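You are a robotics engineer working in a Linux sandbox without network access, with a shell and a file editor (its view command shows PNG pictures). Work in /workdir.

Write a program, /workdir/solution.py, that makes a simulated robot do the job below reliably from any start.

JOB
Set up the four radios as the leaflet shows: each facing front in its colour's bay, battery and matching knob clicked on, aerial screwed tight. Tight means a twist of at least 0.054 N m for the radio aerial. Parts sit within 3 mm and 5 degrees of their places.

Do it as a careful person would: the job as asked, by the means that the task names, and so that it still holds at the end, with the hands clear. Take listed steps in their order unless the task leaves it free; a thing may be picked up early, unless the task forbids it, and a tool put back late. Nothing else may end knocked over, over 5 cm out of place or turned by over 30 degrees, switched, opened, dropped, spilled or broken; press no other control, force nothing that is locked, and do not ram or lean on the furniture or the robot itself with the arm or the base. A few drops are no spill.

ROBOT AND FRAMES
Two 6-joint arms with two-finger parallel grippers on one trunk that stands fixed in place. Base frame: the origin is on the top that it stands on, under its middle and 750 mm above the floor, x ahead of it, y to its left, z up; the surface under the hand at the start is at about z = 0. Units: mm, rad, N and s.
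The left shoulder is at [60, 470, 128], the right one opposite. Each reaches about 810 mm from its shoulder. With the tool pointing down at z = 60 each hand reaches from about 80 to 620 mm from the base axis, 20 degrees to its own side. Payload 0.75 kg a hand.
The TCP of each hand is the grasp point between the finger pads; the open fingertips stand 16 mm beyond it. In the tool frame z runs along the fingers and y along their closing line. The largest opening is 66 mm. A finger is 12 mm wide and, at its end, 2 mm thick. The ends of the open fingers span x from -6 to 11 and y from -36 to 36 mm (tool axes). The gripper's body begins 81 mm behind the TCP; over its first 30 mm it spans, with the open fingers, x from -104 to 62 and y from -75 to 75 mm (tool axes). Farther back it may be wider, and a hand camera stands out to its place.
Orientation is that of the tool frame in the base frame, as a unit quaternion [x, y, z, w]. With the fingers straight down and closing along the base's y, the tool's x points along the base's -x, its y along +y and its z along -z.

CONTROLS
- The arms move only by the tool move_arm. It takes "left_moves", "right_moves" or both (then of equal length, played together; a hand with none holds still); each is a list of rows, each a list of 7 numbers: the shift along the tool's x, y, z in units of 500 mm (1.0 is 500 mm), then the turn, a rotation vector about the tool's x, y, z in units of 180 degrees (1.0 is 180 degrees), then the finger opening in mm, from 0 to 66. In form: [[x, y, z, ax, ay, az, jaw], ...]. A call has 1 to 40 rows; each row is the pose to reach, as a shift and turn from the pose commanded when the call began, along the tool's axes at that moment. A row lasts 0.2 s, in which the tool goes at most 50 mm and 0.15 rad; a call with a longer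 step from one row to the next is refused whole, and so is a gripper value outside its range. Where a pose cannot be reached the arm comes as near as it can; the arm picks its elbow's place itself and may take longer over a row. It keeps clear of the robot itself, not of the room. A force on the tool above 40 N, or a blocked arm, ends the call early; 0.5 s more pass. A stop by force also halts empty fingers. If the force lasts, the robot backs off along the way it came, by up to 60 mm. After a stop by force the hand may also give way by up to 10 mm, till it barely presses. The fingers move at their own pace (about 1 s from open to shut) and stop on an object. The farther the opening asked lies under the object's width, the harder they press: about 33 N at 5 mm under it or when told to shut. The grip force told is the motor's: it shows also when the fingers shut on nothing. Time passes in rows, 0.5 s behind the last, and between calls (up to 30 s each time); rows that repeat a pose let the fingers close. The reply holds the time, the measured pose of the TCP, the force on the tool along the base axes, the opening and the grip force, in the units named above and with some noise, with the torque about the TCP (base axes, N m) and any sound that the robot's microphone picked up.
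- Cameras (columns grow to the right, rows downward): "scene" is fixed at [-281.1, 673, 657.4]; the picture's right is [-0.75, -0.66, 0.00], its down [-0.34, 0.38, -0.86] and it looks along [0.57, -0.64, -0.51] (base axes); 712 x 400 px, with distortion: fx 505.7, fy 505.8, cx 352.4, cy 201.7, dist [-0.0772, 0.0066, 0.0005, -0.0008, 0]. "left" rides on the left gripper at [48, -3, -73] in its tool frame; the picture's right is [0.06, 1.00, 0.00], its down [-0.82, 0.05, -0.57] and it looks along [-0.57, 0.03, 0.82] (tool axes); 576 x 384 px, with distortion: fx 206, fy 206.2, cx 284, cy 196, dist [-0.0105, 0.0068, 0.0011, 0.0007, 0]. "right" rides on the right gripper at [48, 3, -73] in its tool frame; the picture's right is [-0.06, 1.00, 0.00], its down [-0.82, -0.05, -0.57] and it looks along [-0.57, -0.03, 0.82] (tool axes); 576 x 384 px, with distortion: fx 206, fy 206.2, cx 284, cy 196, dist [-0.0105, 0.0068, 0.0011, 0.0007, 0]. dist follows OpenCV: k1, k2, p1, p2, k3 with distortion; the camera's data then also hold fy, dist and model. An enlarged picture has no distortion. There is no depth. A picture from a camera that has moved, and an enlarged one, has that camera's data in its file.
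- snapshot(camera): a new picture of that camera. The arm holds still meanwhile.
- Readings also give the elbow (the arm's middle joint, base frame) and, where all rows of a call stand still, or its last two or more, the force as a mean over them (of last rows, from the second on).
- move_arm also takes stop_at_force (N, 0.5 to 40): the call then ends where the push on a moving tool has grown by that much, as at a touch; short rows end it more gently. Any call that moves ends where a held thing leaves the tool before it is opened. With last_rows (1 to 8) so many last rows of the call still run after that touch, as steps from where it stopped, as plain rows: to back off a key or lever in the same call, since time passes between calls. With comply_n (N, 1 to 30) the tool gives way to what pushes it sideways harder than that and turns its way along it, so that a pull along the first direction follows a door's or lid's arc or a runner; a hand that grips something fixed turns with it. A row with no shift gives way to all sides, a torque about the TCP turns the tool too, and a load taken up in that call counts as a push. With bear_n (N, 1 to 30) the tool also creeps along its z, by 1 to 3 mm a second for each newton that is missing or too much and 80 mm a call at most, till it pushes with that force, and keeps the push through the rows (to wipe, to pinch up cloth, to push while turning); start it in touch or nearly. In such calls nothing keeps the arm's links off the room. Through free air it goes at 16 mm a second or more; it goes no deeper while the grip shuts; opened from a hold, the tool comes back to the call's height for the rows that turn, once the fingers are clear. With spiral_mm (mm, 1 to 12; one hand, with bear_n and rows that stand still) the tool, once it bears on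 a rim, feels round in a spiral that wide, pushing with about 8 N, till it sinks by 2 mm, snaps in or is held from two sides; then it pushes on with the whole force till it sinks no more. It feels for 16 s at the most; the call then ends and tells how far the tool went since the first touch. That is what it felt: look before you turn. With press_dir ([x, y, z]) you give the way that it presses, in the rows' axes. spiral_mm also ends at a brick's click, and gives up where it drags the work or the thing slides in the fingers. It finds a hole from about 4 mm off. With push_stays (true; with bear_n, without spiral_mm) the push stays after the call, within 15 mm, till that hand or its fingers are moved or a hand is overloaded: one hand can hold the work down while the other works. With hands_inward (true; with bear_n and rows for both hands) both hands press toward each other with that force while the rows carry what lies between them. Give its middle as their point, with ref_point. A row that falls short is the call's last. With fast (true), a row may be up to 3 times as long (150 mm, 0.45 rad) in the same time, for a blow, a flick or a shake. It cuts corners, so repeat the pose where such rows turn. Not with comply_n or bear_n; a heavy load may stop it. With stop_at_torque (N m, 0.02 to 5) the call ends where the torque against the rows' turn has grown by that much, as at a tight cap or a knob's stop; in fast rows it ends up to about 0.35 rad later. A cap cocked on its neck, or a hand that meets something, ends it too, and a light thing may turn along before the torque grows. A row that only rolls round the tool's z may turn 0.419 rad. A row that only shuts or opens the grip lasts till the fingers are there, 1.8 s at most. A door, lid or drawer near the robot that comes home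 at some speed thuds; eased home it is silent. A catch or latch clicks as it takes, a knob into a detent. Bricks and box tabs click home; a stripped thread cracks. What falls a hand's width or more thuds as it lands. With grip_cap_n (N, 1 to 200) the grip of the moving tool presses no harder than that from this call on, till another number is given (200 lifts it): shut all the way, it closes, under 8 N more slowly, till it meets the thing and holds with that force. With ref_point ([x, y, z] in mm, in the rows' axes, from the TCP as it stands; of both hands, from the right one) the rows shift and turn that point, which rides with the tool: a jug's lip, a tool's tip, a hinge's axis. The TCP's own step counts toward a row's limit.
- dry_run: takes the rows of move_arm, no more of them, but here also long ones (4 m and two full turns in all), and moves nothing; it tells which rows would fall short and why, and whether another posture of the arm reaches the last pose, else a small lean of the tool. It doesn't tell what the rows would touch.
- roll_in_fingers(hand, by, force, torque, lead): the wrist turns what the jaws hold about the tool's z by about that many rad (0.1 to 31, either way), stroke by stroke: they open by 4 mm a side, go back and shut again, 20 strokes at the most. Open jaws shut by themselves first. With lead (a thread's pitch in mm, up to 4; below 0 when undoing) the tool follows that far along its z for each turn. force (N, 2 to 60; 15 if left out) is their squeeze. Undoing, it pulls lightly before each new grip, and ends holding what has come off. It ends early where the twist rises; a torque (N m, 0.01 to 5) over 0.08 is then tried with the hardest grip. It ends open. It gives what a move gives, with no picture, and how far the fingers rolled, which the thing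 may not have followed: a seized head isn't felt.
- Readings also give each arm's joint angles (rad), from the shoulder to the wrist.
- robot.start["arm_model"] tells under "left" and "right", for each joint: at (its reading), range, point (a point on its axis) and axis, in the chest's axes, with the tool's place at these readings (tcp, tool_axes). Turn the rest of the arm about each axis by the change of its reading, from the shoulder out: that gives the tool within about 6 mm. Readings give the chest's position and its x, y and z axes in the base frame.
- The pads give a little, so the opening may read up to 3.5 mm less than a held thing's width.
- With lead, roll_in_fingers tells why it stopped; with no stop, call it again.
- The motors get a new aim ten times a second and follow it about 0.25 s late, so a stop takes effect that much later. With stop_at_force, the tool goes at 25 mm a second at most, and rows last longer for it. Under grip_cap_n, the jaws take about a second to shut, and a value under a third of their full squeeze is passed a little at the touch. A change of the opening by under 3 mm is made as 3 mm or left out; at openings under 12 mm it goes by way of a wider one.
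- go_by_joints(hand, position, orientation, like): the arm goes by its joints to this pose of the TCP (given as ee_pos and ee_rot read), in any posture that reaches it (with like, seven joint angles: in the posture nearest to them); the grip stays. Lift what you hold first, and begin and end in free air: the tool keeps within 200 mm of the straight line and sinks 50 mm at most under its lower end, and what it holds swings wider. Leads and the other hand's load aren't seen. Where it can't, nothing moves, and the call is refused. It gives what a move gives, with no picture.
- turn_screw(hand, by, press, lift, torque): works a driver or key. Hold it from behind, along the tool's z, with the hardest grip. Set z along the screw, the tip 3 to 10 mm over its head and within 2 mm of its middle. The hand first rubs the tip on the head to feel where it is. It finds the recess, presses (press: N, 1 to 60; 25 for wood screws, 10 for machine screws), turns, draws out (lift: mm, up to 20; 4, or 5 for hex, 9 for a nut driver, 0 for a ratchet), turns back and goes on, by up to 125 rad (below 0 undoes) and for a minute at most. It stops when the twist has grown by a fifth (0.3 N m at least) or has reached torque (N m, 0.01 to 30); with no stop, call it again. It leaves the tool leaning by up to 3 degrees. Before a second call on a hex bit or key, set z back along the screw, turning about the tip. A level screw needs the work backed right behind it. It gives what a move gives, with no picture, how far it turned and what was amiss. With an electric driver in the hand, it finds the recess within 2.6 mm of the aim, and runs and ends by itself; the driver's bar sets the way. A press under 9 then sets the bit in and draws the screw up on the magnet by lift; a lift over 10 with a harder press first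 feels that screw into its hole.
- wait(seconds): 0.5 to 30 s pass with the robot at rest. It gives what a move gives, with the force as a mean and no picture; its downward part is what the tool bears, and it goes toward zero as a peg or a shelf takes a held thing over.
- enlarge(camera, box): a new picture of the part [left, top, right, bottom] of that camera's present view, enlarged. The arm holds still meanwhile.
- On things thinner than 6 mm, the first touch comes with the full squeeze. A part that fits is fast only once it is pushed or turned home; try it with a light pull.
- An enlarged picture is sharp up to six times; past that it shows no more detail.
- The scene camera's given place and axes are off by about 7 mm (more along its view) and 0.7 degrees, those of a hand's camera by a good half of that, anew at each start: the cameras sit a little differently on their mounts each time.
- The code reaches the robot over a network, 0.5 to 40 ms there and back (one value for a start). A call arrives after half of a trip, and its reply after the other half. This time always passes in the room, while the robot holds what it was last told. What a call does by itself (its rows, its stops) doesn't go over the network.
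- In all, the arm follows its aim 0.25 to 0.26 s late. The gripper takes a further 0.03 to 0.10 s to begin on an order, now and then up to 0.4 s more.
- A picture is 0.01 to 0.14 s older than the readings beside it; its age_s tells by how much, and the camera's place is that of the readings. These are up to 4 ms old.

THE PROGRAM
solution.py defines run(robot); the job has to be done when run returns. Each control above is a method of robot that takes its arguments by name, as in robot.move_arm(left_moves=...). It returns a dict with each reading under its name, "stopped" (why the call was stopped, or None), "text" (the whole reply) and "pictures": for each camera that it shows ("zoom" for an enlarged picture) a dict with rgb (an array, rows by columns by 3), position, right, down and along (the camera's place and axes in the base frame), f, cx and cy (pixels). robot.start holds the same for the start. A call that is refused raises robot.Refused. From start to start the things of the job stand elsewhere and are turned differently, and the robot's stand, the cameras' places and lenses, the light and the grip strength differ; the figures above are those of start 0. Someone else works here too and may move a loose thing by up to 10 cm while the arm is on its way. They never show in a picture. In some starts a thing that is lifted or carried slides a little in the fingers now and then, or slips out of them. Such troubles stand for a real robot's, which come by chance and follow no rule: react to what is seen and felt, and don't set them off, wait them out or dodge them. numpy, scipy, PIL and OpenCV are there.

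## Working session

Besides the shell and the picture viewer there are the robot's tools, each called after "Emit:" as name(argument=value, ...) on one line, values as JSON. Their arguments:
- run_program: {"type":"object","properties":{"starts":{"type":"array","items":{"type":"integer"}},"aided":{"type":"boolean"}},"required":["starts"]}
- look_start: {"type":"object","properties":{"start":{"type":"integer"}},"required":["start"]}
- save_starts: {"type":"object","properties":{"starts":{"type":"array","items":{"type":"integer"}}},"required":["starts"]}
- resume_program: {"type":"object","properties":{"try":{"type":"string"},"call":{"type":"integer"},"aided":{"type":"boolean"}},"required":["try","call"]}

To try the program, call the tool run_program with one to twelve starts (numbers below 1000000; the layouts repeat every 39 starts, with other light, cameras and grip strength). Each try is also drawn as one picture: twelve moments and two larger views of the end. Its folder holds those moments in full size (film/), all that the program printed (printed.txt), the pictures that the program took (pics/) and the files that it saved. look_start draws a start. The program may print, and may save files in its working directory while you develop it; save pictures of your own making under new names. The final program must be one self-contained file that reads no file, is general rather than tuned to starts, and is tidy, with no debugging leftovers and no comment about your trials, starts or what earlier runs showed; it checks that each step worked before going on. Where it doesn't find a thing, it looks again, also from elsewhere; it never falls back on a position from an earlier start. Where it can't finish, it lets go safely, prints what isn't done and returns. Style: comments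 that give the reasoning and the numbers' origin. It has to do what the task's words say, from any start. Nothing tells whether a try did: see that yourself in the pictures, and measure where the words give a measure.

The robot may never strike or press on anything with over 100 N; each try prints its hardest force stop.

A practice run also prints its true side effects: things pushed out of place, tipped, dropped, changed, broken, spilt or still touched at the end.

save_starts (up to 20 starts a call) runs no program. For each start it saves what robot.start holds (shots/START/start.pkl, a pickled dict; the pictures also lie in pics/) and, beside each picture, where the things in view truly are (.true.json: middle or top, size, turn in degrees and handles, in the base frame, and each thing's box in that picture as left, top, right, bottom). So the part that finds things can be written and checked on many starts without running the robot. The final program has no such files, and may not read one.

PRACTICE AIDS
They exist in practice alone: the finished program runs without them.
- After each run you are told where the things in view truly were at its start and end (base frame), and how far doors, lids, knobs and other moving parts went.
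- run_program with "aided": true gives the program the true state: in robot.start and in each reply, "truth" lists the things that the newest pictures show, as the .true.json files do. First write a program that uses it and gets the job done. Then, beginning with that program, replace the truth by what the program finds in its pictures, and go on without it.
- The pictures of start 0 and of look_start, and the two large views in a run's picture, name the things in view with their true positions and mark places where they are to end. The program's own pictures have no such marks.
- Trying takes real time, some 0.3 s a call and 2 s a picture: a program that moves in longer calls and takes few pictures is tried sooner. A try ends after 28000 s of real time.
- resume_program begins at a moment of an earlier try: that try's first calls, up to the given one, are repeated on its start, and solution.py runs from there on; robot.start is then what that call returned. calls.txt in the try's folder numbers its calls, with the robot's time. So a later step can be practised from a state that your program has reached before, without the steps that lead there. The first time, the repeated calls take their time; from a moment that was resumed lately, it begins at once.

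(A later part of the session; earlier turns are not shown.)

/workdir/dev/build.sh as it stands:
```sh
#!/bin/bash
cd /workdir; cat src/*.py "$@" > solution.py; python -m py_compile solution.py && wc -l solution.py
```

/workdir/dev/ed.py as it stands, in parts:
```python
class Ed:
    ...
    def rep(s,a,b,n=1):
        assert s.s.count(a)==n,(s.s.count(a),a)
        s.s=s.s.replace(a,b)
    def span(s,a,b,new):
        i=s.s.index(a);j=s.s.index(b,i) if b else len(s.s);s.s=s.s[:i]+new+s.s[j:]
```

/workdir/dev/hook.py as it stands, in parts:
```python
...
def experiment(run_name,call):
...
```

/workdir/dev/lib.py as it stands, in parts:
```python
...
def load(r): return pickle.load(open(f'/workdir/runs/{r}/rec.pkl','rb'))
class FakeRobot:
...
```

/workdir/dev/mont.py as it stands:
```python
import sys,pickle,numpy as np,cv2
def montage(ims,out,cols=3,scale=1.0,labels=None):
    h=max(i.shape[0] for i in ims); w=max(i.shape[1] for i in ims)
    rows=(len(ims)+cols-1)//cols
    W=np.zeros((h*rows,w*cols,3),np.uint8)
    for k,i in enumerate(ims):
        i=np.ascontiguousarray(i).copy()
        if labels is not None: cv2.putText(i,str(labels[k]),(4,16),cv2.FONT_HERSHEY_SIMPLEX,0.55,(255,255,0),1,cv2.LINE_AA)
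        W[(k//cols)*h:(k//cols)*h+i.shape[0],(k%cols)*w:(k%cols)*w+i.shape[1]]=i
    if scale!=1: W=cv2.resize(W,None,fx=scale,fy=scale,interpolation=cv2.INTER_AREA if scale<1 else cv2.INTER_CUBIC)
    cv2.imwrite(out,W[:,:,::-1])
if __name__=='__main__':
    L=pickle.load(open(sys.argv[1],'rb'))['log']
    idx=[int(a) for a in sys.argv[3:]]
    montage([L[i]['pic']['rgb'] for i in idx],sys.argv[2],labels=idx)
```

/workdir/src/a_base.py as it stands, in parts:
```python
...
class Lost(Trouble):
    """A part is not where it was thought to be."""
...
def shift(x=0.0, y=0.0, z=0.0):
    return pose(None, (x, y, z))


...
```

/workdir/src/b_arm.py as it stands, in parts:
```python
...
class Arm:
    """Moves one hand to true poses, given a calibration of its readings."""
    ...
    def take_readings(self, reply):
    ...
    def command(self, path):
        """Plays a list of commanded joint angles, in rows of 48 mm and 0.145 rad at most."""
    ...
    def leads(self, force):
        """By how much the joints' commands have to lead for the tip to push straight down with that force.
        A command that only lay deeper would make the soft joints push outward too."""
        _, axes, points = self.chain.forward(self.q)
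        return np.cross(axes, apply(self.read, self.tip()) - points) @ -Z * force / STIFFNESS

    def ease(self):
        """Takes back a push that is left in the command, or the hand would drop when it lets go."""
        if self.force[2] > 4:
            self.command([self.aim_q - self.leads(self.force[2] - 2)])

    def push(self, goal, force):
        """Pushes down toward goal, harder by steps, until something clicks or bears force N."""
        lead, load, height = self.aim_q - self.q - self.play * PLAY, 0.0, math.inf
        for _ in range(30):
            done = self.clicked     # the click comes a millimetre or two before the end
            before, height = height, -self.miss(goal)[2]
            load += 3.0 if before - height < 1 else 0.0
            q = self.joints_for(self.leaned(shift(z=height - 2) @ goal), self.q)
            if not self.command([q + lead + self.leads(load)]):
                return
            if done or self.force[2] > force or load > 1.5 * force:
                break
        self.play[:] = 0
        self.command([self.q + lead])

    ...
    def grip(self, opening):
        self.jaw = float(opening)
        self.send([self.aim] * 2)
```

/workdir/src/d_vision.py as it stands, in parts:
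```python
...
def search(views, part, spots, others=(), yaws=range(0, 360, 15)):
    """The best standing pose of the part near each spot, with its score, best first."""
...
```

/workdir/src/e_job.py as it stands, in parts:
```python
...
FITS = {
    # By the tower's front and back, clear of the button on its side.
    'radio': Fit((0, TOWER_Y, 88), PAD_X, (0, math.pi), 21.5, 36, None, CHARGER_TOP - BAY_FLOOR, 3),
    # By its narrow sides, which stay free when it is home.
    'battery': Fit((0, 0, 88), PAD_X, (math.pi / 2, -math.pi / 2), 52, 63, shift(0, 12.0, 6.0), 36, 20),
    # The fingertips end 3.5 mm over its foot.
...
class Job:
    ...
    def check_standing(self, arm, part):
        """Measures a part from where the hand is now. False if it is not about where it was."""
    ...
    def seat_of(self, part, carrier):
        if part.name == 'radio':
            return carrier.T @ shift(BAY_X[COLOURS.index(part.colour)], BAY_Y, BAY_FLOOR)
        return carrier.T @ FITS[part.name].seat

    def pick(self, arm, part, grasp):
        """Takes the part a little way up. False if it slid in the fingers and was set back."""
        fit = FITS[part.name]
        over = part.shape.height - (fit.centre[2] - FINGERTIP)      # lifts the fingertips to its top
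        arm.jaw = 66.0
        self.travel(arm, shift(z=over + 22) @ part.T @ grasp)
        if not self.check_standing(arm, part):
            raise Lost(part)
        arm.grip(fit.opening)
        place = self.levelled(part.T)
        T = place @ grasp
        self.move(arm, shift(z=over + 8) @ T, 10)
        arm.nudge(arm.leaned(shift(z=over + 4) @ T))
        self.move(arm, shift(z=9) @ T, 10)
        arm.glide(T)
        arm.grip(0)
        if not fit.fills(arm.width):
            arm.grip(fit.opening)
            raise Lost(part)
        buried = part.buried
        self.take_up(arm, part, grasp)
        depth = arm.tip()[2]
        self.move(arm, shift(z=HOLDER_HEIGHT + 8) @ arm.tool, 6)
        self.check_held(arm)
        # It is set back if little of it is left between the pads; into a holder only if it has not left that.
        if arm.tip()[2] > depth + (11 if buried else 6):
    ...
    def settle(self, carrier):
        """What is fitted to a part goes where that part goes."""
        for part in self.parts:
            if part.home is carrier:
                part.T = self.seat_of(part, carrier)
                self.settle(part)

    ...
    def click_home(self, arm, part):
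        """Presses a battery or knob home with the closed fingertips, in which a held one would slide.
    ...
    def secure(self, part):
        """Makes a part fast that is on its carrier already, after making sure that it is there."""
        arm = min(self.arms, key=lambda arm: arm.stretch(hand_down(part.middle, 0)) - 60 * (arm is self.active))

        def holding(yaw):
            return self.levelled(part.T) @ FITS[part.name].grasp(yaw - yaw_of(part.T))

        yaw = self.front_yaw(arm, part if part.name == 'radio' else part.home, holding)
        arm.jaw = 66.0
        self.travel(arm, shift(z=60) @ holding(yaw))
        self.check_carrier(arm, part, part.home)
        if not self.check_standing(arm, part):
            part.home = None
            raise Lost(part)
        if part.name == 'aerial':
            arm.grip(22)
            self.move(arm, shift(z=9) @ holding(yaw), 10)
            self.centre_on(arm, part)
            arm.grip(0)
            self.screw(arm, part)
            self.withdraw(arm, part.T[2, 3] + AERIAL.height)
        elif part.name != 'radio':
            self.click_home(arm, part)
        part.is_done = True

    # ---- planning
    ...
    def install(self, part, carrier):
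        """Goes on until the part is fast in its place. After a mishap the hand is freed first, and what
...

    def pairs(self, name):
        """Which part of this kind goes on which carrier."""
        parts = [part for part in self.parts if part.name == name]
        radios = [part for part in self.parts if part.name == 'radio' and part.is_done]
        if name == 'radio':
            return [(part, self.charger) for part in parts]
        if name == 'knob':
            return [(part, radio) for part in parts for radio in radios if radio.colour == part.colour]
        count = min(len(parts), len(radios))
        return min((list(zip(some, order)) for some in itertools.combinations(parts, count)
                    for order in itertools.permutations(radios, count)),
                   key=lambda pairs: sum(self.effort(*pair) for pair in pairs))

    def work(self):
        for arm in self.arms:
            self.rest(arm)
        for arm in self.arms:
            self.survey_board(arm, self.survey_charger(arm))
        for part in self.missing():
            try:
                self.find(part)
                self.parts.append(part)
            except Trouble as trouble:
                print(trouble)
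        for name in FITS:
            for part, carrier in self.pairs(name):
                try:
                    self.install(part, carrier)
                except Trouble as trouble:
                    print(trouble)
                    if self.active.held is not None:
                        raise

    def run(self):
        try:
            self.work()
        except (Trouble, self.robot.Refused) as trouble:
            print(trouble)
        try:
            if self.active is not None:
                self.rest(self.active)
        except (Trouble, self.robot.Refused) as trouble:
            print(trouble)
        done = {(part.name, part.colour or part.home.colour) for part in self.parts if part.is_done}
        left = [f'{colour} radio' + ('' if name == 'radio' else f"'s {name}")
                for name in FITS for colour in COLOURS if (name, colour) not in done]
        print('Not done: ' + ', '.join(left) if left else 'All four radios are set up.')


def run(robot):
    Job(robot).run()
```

```bash
cd /workdir/dev; cat > es.py <<'E'
from lib import *
for d in sorted(glob.glob('/workdir/runs/035*')+glob.glob('/workdir/runs/030*')):
    st,log,_=load(os.path.basename(d));arms={s:Arm(FakeRobot(st),s) for s in('left','right')};out=[]
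    last={}
    for i,(n,k,r) in enumerate(log[:-1]):
        if n!='move_arm': continue
        s='left' if 'left_moves' in k else 'right';R=k[s+'_moves'];p=last.get(s);last[s]=r
        nx=log[i+1][1].get(s+'_moves')
        if p is None or len(R)>2 or len(k)>1 or not nx or nx[0][6]<10 or R[0][6]>0: continue
        F0=p[s+'_wrist_force'][2];a=arms[s];a.take_readings(p)
        if F0<=4 or R[0][2]>=0: continue
        cmd=-R[-1][2]*500
        dz=r[s+'_ee_pos'][2]-p[s+'_ee_pos'][2];dF=F0-r[s+'_wrist_force'][2]
        out.append((F0,cmd,dz,dF,dF/(F0-2)/max(.05,1-dz/cmd),log[i+1][2][s+'_ee_pos'][2]-r[s+'_ee_pos'][2]))
    o=np.array(out)
    if len(o): print(d[-11:],len(o),'F0 med %.1f max %.1f | rise med %.1f max %.1f | K ratio'%(np.median(o[:,0]),o[:,0].max(),np.median(o[:,2]),o[:,2].max()),np.quantile(o[:,4],[.1,.5,.9]),'on opening',o[:,5].min().round(1),o[:,5].max().round(1))
E
python es.py
```

```text
035_start39 13 F0 med 12.6 max 23.3 | rise med 0.8 max 2.3 | K ratio [1.27 1.61 1.88] on opening 0.0 7.9
035_start41 13 F0 med 7.9 max 21.9 | rise med 0.2 max 2.6 | K ratio [1.3  1.71 2.22] on opening 0.0 5.7
035_start44 14 F0 med 9.8 max 19.3 | rise med 0.2 max 4.6 | K ratio [1.1  1.6  1.93] on opening 0.1 8.5
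035_start45 13 F0 med 10.4 max 19.1 | rise med 0.5 max 3.2 | K ratio [1.02 1.66 2.88] on opening -2.3 8.3
035_start49 16 F0 med 10.0 max 29.4 | rise med 1.4 max 11.5 | K ratio [0.99 1.65 2.67] on opening -4.3 9.1
035_start50 13 F0 med 10.1 max 20.7 | rise med 0.4 max 4.3 | K ratio [0.9  1.6  2.11] on opening -1.7 7.1
035_start52 15 F0 med 10.9 max 25.0 | rise med 0.3 max 7.5 | K ratio [1.04 1.52 3.58] on opening -2.8 2.4
035_start56 14 F0 med 8.8 max 21.4 | rise med 0.4 max 2.2 | K ratio [1.06 1.62 2.34] on opening -0.2 11.5
```

```bash
cd /workdir/dev; python - <<'E'
from lib import *
import collections,re
c=collections.Counter()
for d in sorted(glob.glob('/workdir/runs/035*')):
    st,log,_=load(os.path.basename(d))
    for n,k,r in log:
        for l in r['text'].split('\n'):
            if re.search('snap|click|pop|heard',l): c[n,re.sub(r'[-\d.]+','#',l)[:160]]+=1
for k,v in c.items(): print(v,k)
E
grep -n "clicked" ../src/*.py hook.py; sed -n 1,30p ed.py
```

```text
63 ('move_arm', 'heard: snap')
1 ('move_arm', 'heard: pop')
../src/b_arm.py:76:        self.clicked = False
../src/b_arm.py:93:        self.clicked |= 'snap' in reply['text'] or 'click' in reply['text']
../src/b_arm.py:290:            done = self.clicked     # the click comes a millimetre or two before the end
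../src/e_job.py:721:            if arm.clicked:
../src/e_job.py:762:        arm.clicked = False
../src/e_job.py:776:        part.is_done = arm.clicked if snaps else self.check_standing(arm, part)
hook.py:61:    L('     push',s.miss(g)[:3],s.miss(g)[3:]/DEG,'steps',len(F),'Fmax %.0f lat %.0f'%(F[:,2].max(),np.hypot(F[:,0],F[:,1]).max()),'F',s.force,s.clicked)
class Ed:
    def __init__(s,f): s.f='/workdir/'+f;s.s=open(s.f).read()
    def __enter__(s): return s
    def __exit__(s,t,*a):
        if t is None: open(s.f,'w').write(s.s)
    def rep(s,a,b,n=1):
        assert s.s.count(a)==n,(s.s.count(a),a)
        s.s=s.s.replace(a,b)
    def span(s,a,b,new):
        i=s.s.index(a);j=s.s.index(b,i) if b else len(s.s);s.s=s.s[:i]+new+s.s[j:]
```

```bash
cd /workdir/dev; python - <<'E'
from ed import Ed
with Ed('src/b_arm.py') as e:
    e.rep("        self.clicked = False\n","        self.sounds = []            # heard since the present step began\n")
    e.rep("""        self.clicked |= 'snap' in reply['text'] or 'click' in reply['text']
""","""        self.sounds += re.findall(r'\\b(snap|click|pop)\\b', reply['text'])

    @property
    def clicked(self):
        \"\"\"A push fit snaps as it takes, and pops as it comes off again.\"\"\"
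        return bool(self.sounds) and self.sounds[-1] != 'pop'
""")
    e.span("    def ease(self):","    def push(self",'''    def ease(self):
        """Takes back a push that is left in the command, or the hand would drop when it lets go. It goes by
        halves: the joints are up to twice as stiff on the way back, and a pull would undo a click."""
        for _ in range(4):
            if self.force[2] > 4:
                self.command([self.aim_q - self.leads((self.force[2] - 1) / 2)])

''')
with Ed('src/e_job.py') as e:
    e.rep("        arm.clicked = False\n","        arm.sounds.clear()\n")
    e.rep("""        arm.grip(0)
        for force in (22, 26, 30):""","""        arm.grip(0)
        arm.sounds.clear()
        for force in (22, 26, 30):""")
    e.rep("""        part.is_done = arm.clicked if snaps else self.check_standing(arm, part)
""","""        part.is_done = arm.clicked if snaps else self.check_standing(arm, part)
        for knob in self.parts if 'pop' in arm.sounds else ():
            if knob.name == 'knob' and knob.home is carrier:
                knob.is_done &= knob is part    # brushed off by the fingers at work beside it
""")
    e.rep("""        if not self.check_standing(arm, part):
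            part.home = None
            raise Lost(part)
        if part.name == 'aerial':""","""        for height in np.arange(0, FITS[part.name].sunk, 6.5):
            part.T = shift(z=height) @ self.seat_of(part, part.home)
            if self.check_standing(arm, part):
                break
        else:
            part.home = None
            raise Lost(part)
        if part.name == 'aerial':""")
    e.rep("""            self.click_home(arm, part)
        part.is_done = True
""","""            self.settle(part.home)
            self.click_home(arm, part)
        part.is_done = True
""")
    e.span("        for name in FITS:\n            for part, carrier in self.pairs(name):","    def run(self):",'''        for name in FITS:
            for part, carrier in self.pairs(name):
                self.attempt(part, carrier)
        for part in self.parts:
            if part.home is not None and not part.is_done:
                self.attempt(part, part.home)

''')
    e.rep("    def pairs(self, name):",'''    def attempt(self, part, carrier):
        """One part that cannot be fitted is no reason to leave the rest, as long as the hand is free."""
        try:
            self.install(part, carrier)
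        except Trouble as trouble:
            print(trouble)
            if self.active.held is not None:
                raise

    def pairs(self, name):''')
E
grep -n "def fit_on" -A22 ../src/e_job.py
```

```text
762:    def fit_on(self, arm, part, carrier):
763-        arm.sounds.clear()
764-        self.insert(arm, part, carrier)
765-        snaps = part.name in ('battery', 'knob')
766-        if snaps:
767-            # A battery let go half way would lean and jam. The pads hold to about 20 N.
768-            yaw = yaw_of(arm.tool) if part.shape.is_round else None
769-            arm.push(self.holding_at(arm, self.seat_of(part, carrier), yaw), 20)
770-        top = apply(arm.tool @ part.in_hand, part.shape.height * Z)[2]
771-        self.hand_off(arm)
772-        part.home = carrier
773-        self.settle(carrier)
774-        if part.name == 'aerial':
775-            self.screw(arm, part)
776-        self.withdraw(arm, top)
777-        part.is_done = arm.clicked if snaps else self.check_standing(arm, part)
778-        for knob in self.parts if 'pop' in arm.sounds else ():
779-            if knob.name == 'knob' and knob.home is carrier:
780-                knob.is_done &= knob is part    # brushed off by the fingers at work beside it
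781-
782-    def secure(self, part):
783-        """Makes a part fast that is on its carrier already, after making sure that it is there."""
784-        arm = min(self.arms, key=lambda arm: arm.stretch(hand_down(part.middle, 0)) - 60 * (arm is self.active))
```

```bash
cd /workdir/dev; python - <<'E'
from ed import Ed
with Ed('src/e_job.py') as e:
    e.span("        for knob in self.parts if 'pop' in arm.sounds","    def secure(self",'''        if part.name == 'aerial' and 'pop' in arm.sounds:       # the fingers have brushed the knob off
            for other in self.parts:
                other.is_done &= not (other.name == 'knob' and other.home is carrier)

''')
E
cat > x15.py <<'E'
@experiment('035_start45',435)
def _(job,arm):
    part=[p for p in job.parts if p.name=='battery' and p.home is not None and not p.is_done][0]
    job.install(part,part.home)
    print(part.is_done)
    for part,carrier in job.pairs('knob')[:2]: job.install(part,carrier)
    for part,carrier in job.pairs('aerial')[:2]: job.install(part,carrier)
E
./build.sh dev/hook.py dev/x15.py
```

```text
2190 solution.py
```

Emit:
resume_program(try="035_start45", call=435, aided=true)

```text
start 45: the program ran to its end; ended at 814 s after 240 calls; force stops 0; side effects: none; picture: runs/036_start45/film.png
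truly, at the start (base frame, mm): radio charger middle [234.0, 45.0, 17.0], turned -32.0 degrees; red crew radio middle [355.0, -311.0, 63.0], turned 73.0 degrees; yellow crew radio middle [353.0, 408.0, 63.0], turned 2.0 degrees; green crew radio middle [372.0, -204.0, 63.0], turned -91.0 degrees; blue crew radio middle [358.0, 299.0, 63.0], turned -88.0 degrees; radio battery middle [299.0, -322.0, 55.0], turned -91.0 degrees; red channel knob middle [210.0, 385.0, 18.0], turned -88.0 degrees; radio aerial middle [226.0, -292.0, 40.0], turned -91.0 degrees; radio battery middle [283.0, 416.0, 55.0], turned -88.0 degrees; radio aerial middle [208.0, 441.0, 40.0], turned -88.0 degrees; radio battery middle [302.0, -202.0, 55.0], turned -91.0 degrees; radio aerial middle [229.0, -172.0, 40.0], turned -91.0 degrees; radio battery middle [287.0, 296.0, 55.0], turned -88.0 degrees; crew radio leaflet middle [535.0, 50.0, 133.0], turned -90.0 degrees; crew radio parts board middle [299.0, -262.0, 12.0], turned -91.0 degrees; crew radio parts board middle [283.0, 356.0, 12.0], turned -88.0 degrees
truly, at the end (base frame, mm): radio charger middle [235.0, 45.0, 17.0], turned -32.0 degrees; red crew radio middle [143.0, 118.0, 66.0], turned -32.0 degrees; yellow crew radio middle [209.0, 77.0, 66.0], turned -32.0 degrees; green crew radio middle [275.0, 36.0, 66.0], turned -31.0 degrees; blue crew radio middle [341.0, -4.0, 66.0], turned -31.0 degrees; radio battery middle [347.0, 5.0, 64.0], turned -31.0 degrees; red channel knob middle [210.0, 385.0, 18.0], turned -88.0 degrees; radio aerial middle [326.0, -6.0, 141.0], turned -73.0 degrees; radio battery middle [149.0, 128.0, 64.0], turned -32.0 degrees; radio aerial middle [208.0, 441.0, 40.0], turned -88.0 degrees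; radio battery middle [281.0, 46.0, 64.0], turned -31.0 degrees; green channel knob middle [282.0, 22.0, 119.0], turned -77.0 degrees; radio aerial middle [260.0, 35.0, 141.0], turned -88.0 degrees; radio battery middle [215.0, 87.0, 64.0], turned -32.0 degrees; blue channel knob middle [348.0, -19.0, 119.0], turned -17.0 degrees; radio aerial middle [213.0, 321.0, 40.0], turned -88.0 degrees
True
```

```bash
cd /workdir; cut -c1-180 runs/036_start45/log.txt | grep -v "sight.*held\|rel " | head -90 | grep -v "glide\|centred"; cd dev; python - <<'E'
from lib import *
st,log,_=load('036_start45')
s0=None
for i in range(436,len(log)):
    n,k,r=log[i]
    if n!='move_arm': continue
    s='left' if 'left_moves' in k else 'right';R=k[s+'_moves']
    if len(R)==2 and R[0][6]>10 and s0 is not None and s0[1]==s and s0[2]<10: print(i,'open: F before %.1f dz %.1f'%(s0[0][s+'_wrist_force'][2],r[s+'_ee_pos'][2]-s0[0][s+'_ee_pos'][2]),end=' | ')
    s0=(r,s,R[-1][6])
E
```

```text
[435] install battery yellow radio
[437]     sight 0 yellow radio  sup 0.96 n 168 d [-0.2  0.2  0.   0.2  0.1  0.2]
[438]     sight 1 battery  sup 0.70 n 70 d [ 2.9  3.9  0.9 -0.  -0.  -0.1]
[455]   !! move_arm ['heard: snap']
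[457]      push [-0.2 -0.4  0.2] [-0.1 -0.1  0. ] steps 10 Fmax 19 lat 3 F [-1.   1.7  3.3] True
[459]   done battery [0. 0. 0. 0. 0. 0.]
[459] install green knob green radio
[465]     sight 2 green knob  sup 0.86 n 78 d [ 0.4  1.   1.2 -0.   0.  -0. ]
[475]   picked True right green knob w 15.8 [ 2.7 -0.  19.5]
[480]     sight 5 green radio  sup 0.85 n 142 d [-0.4 -0.3  0.   0.1 -0.  -0.3]
[483]     sight 7 green radio  sup 0.88 n 138 d [ 0.1 -0.  -0.2  0.   0.  -0.2]
[490]     sight 9 green radio  sup 0.87 n 121 d [-0.2 -0.2  0.1  0.1 -0.1 -0. ]
[496]   !! move_arm ['heard: snap']
[497]      push [0.3 0.5 0. ] [0.1 0.2 0.1] steps 7 Fmax 23 lat 8 F [-0.7  0.1 -2.6] True
[500]   done green knob [0. 0. 0. 0. 0. 0.]
[500] install blue knob blue radio
[503]     sight 10 blue knob  sup 1.00 n 78 d [ 0.1 -0.   0.9  0.   0.   0. ]
[513]   picked True right blue knob w 15.7 [ 1.1 -0.  19.9]
[518]     sight 13 blue radio  sup 0.94 n 157 d [ 0.1 -0.1 -0.1  0.1  0.  -0.2]
[523]     sight 15 blue radio  sup 0.85 n 132 d [-0.1  0.3 -0.   0.1 -0.1  0. ]
[528]      press 6 {} tip [358.7 -21.5 111.5] F [-0.3 -0.3  2.6] w 15.7 t 607.8
[530]     sight 17 blue radio  sup 0.84 n 117 d [-0.1 -0.1  0.3  0.1 -0.1 -0.4]
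[534]   !! move_arm ['heard: snap']
[536]      push [0.1 1.  0.3] [-0.2  0.1  0.1] steps 6 Fmax 18 lat 6 F [0.5 1.7 6.3] True
[540]   done blue knob [0. 0. 0. 0. 0. 0.]
[540] install aerial green radio
[543]     sight 18 aerial  sup 0.92 n 63 d [0.4 0.6 1.2 0.  0.  0. ]
[553]   picked True right aerial w 12.6 [ 4.3  0.8 35. ]
[558]     sight 21 green radio  sup 0.90 n 143 d [ 0.3  0.4 -0.  -0.  -0.1 -0.4]
[562]     sight 23 green radio  sup 0.94 n 118 d [ 0.3  0.3  0.1 -0.  -0.1 -0.5]
[566]   !! move_arm ['the right tool went since the first touch: [-0.3, 1.4, -3.2]']
[566]      press 6 {'spiral_mm': 2} tip [270.9  35.7 114.4] F [ 0.  -3.5  5.6] w 12.6 t 657.1
[567]      press 6 {} tip [271.7  36.8 114.6] F [-3.2 -8.9  3.3] w 12.6 t 660.0
[569]     sight 25 green radio  sup 0.86 n 119 d [-0.3  1.4  0.5 -0.3 -0.2 -0. ]
[570]      roll 2.68 -> 2.68 F [-0.8 -3.2 10.2] Tq 0.01 w 12.6 g 32.9
[574]     sight 26 aerial  sup 0.99 n 93 d [ 1.4 -2.9  2.2  0.   0.1 -0. ]
[578]      roll 5.71 -> 5.71 F [ 2.   3.4 -2.6] Tq 0.01 w 12.6 g 33.0
[581]     sight 27 aerial  sup 1.00 n 93 d [ 0.9 -0.4 -0.6 -0.1  0.1 -0. ]
[585]      roll 5.72 -> 5.71 F [4.  6.3 0.4] Tq 0.01 w 12.5 g 33.1
[588]     sight 28 aerial  sup 0.99 n 94 d [-0.1 -0.1 -0.6 -0.1  0.1 -0. ]
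[590]      roll 5.72 -> 5.71 F [ 1.1  1.5 -0.3] Tq 0.06 w 12.5 g 33.2
[593]     sight 29 aerial  sup 0.99 n 94 d [-0.1  0.3 -0.8 -0.1  0.   0. ]
[596]   !! move_arm ['stopped in row 3 (right hand): the torque grew by the amount asked; the commanded pose is now the measured one']
[596]      roll 5.72 -> 0.32 F [1.8 3.7 2.9] Tq -0.09 w 12.5 g 33.3
[598]     sight 30 aerial  sup 1.00 n 95 d [-0.7 -0.1  0.  -0.   0.1 -0. ]
[600]   !! move_arm ['stopped in row 3 (right hand): the torque grew by the amount asked; the commanded pose is now the measured one']
[600]      roll 5.4 -> 0.07 F [ 0.9 -0.7  0.5] Tq -0.13 w 12.6 g 32.7
[604]     sight 31 aerial  sup 1.00 n 94 d [ 0.   0.1  0.6  0.1 -0.   0. ]
[604]   done aerial [ 1.4 -3.1  0.8 -0.3  0.4 -0. ]
[604] install aerial blue radio
[607]     sight 32 aerial  sup 0.92 n 62 d [ 0.4  0.7  1.4 -0.1 -0.  -0. ]
[618]   picked True right aerial w 12.6 [ 6.2  0.7 34.4]
[624]     sight 37 blue radio  sup 0.93 n 143 d [ 0.4  0.1 -0.1  0.  -0.  -0.5]
[627]     sight 39 blue radio  sup 0.95 n 137 d [-0.1 -0.  -0.2  0.  -0.1  0. ]
[635]      press 6 {} tip [336.7  -7.2 114.6] F [-4.6 -6.7  2.4] w 12.6 t 756.8
[637]     sight 41 blue radio  sup 0.83 n 118 d [-0.   0.   0.4 -0.3 -0.   0.5]
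[638]      roll 2.82 -> 2.8 F [-3.8 -4.1  3.8] Tq 0.01 w 12.6 g 32.8
[642]     sight 42 aerial  sup 1.00 n 94 d [ 0.8 -1.5  2.2  0.   0.1 -0. ]
[647]      roll 5.71 -> 5.69 F [ 2.4  3.6 -0.9] Tq 0.0 w 12.6 g 32.8
[650]     sight 43 aerial  sup 0.99 n 94 d [ 0.4 -0.1 -0.4 -0.1  0.1 -0. ]
[656]      roll 5.72 -> 5.72 F [2.8 4.4 0.4] Tq 0.01 w 12.5 g 33.2
[659]     sight 44 aerial  sup 1.00 n 94 d [ 0.1  0.1 -0.9 -0.2  0.  -0. ]
[665]   !! move_arm ['stopped in row 32 (right hand): the torque grew by the amount asked; the commanded pose is now the measured one']
[665]      roll 5.73 -> 4.46 F [-1.7 -2.3  0.5] Tq -0.13 w 12.6 g 33.4
[667]     sight 45 aerial  sup 0.99 n 95 d [-0.   1.  -1.   0.2 -0.2 -0. ]
[671]   !! move_arm ['stopped in row 3 (right hand): the torque grew by the amount asked; the commanded pose is now the measured one']
[671]      roll 1.27 -> 0.09 F [-1.  -1.3  0.4] Tq -0.1 w 12.5 g 33.2
[675]     sight 46 aerial  sup 0.99 n 93 d [-0.  -0.4  0.1  0.1 -0.   0. ]
497 open: F before -2.6 dz 1.6 | 537 open: F before -3.2 dz 0.4 | 571 open: F before -0.4 dz 0.4 | 578 open: F before -2.6 dz -0.5 | 585 open: F before 0.4 dz -3.5 | 590 open: F before -0.3 dz 2.8 | 596 open: F before 2.9 dz -0.2 | 600 open: F before 0.5 dz -0.6 | 638 open: F before 3.8 dz -4.5 | 647 open: F before -0.9 dz 0.4 | 656 open: F before 0.4 dz 0.1 | 665 open: F before 0.5 dz 0.1 | 671 open: F before 0.4 dz 0.1 | 
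```

```bash
cd /workdir/dev; ./build.sh dev/hook.py; rm -rf src_036; cp -r ../src src_036
```

```text
2183 solution.py
```

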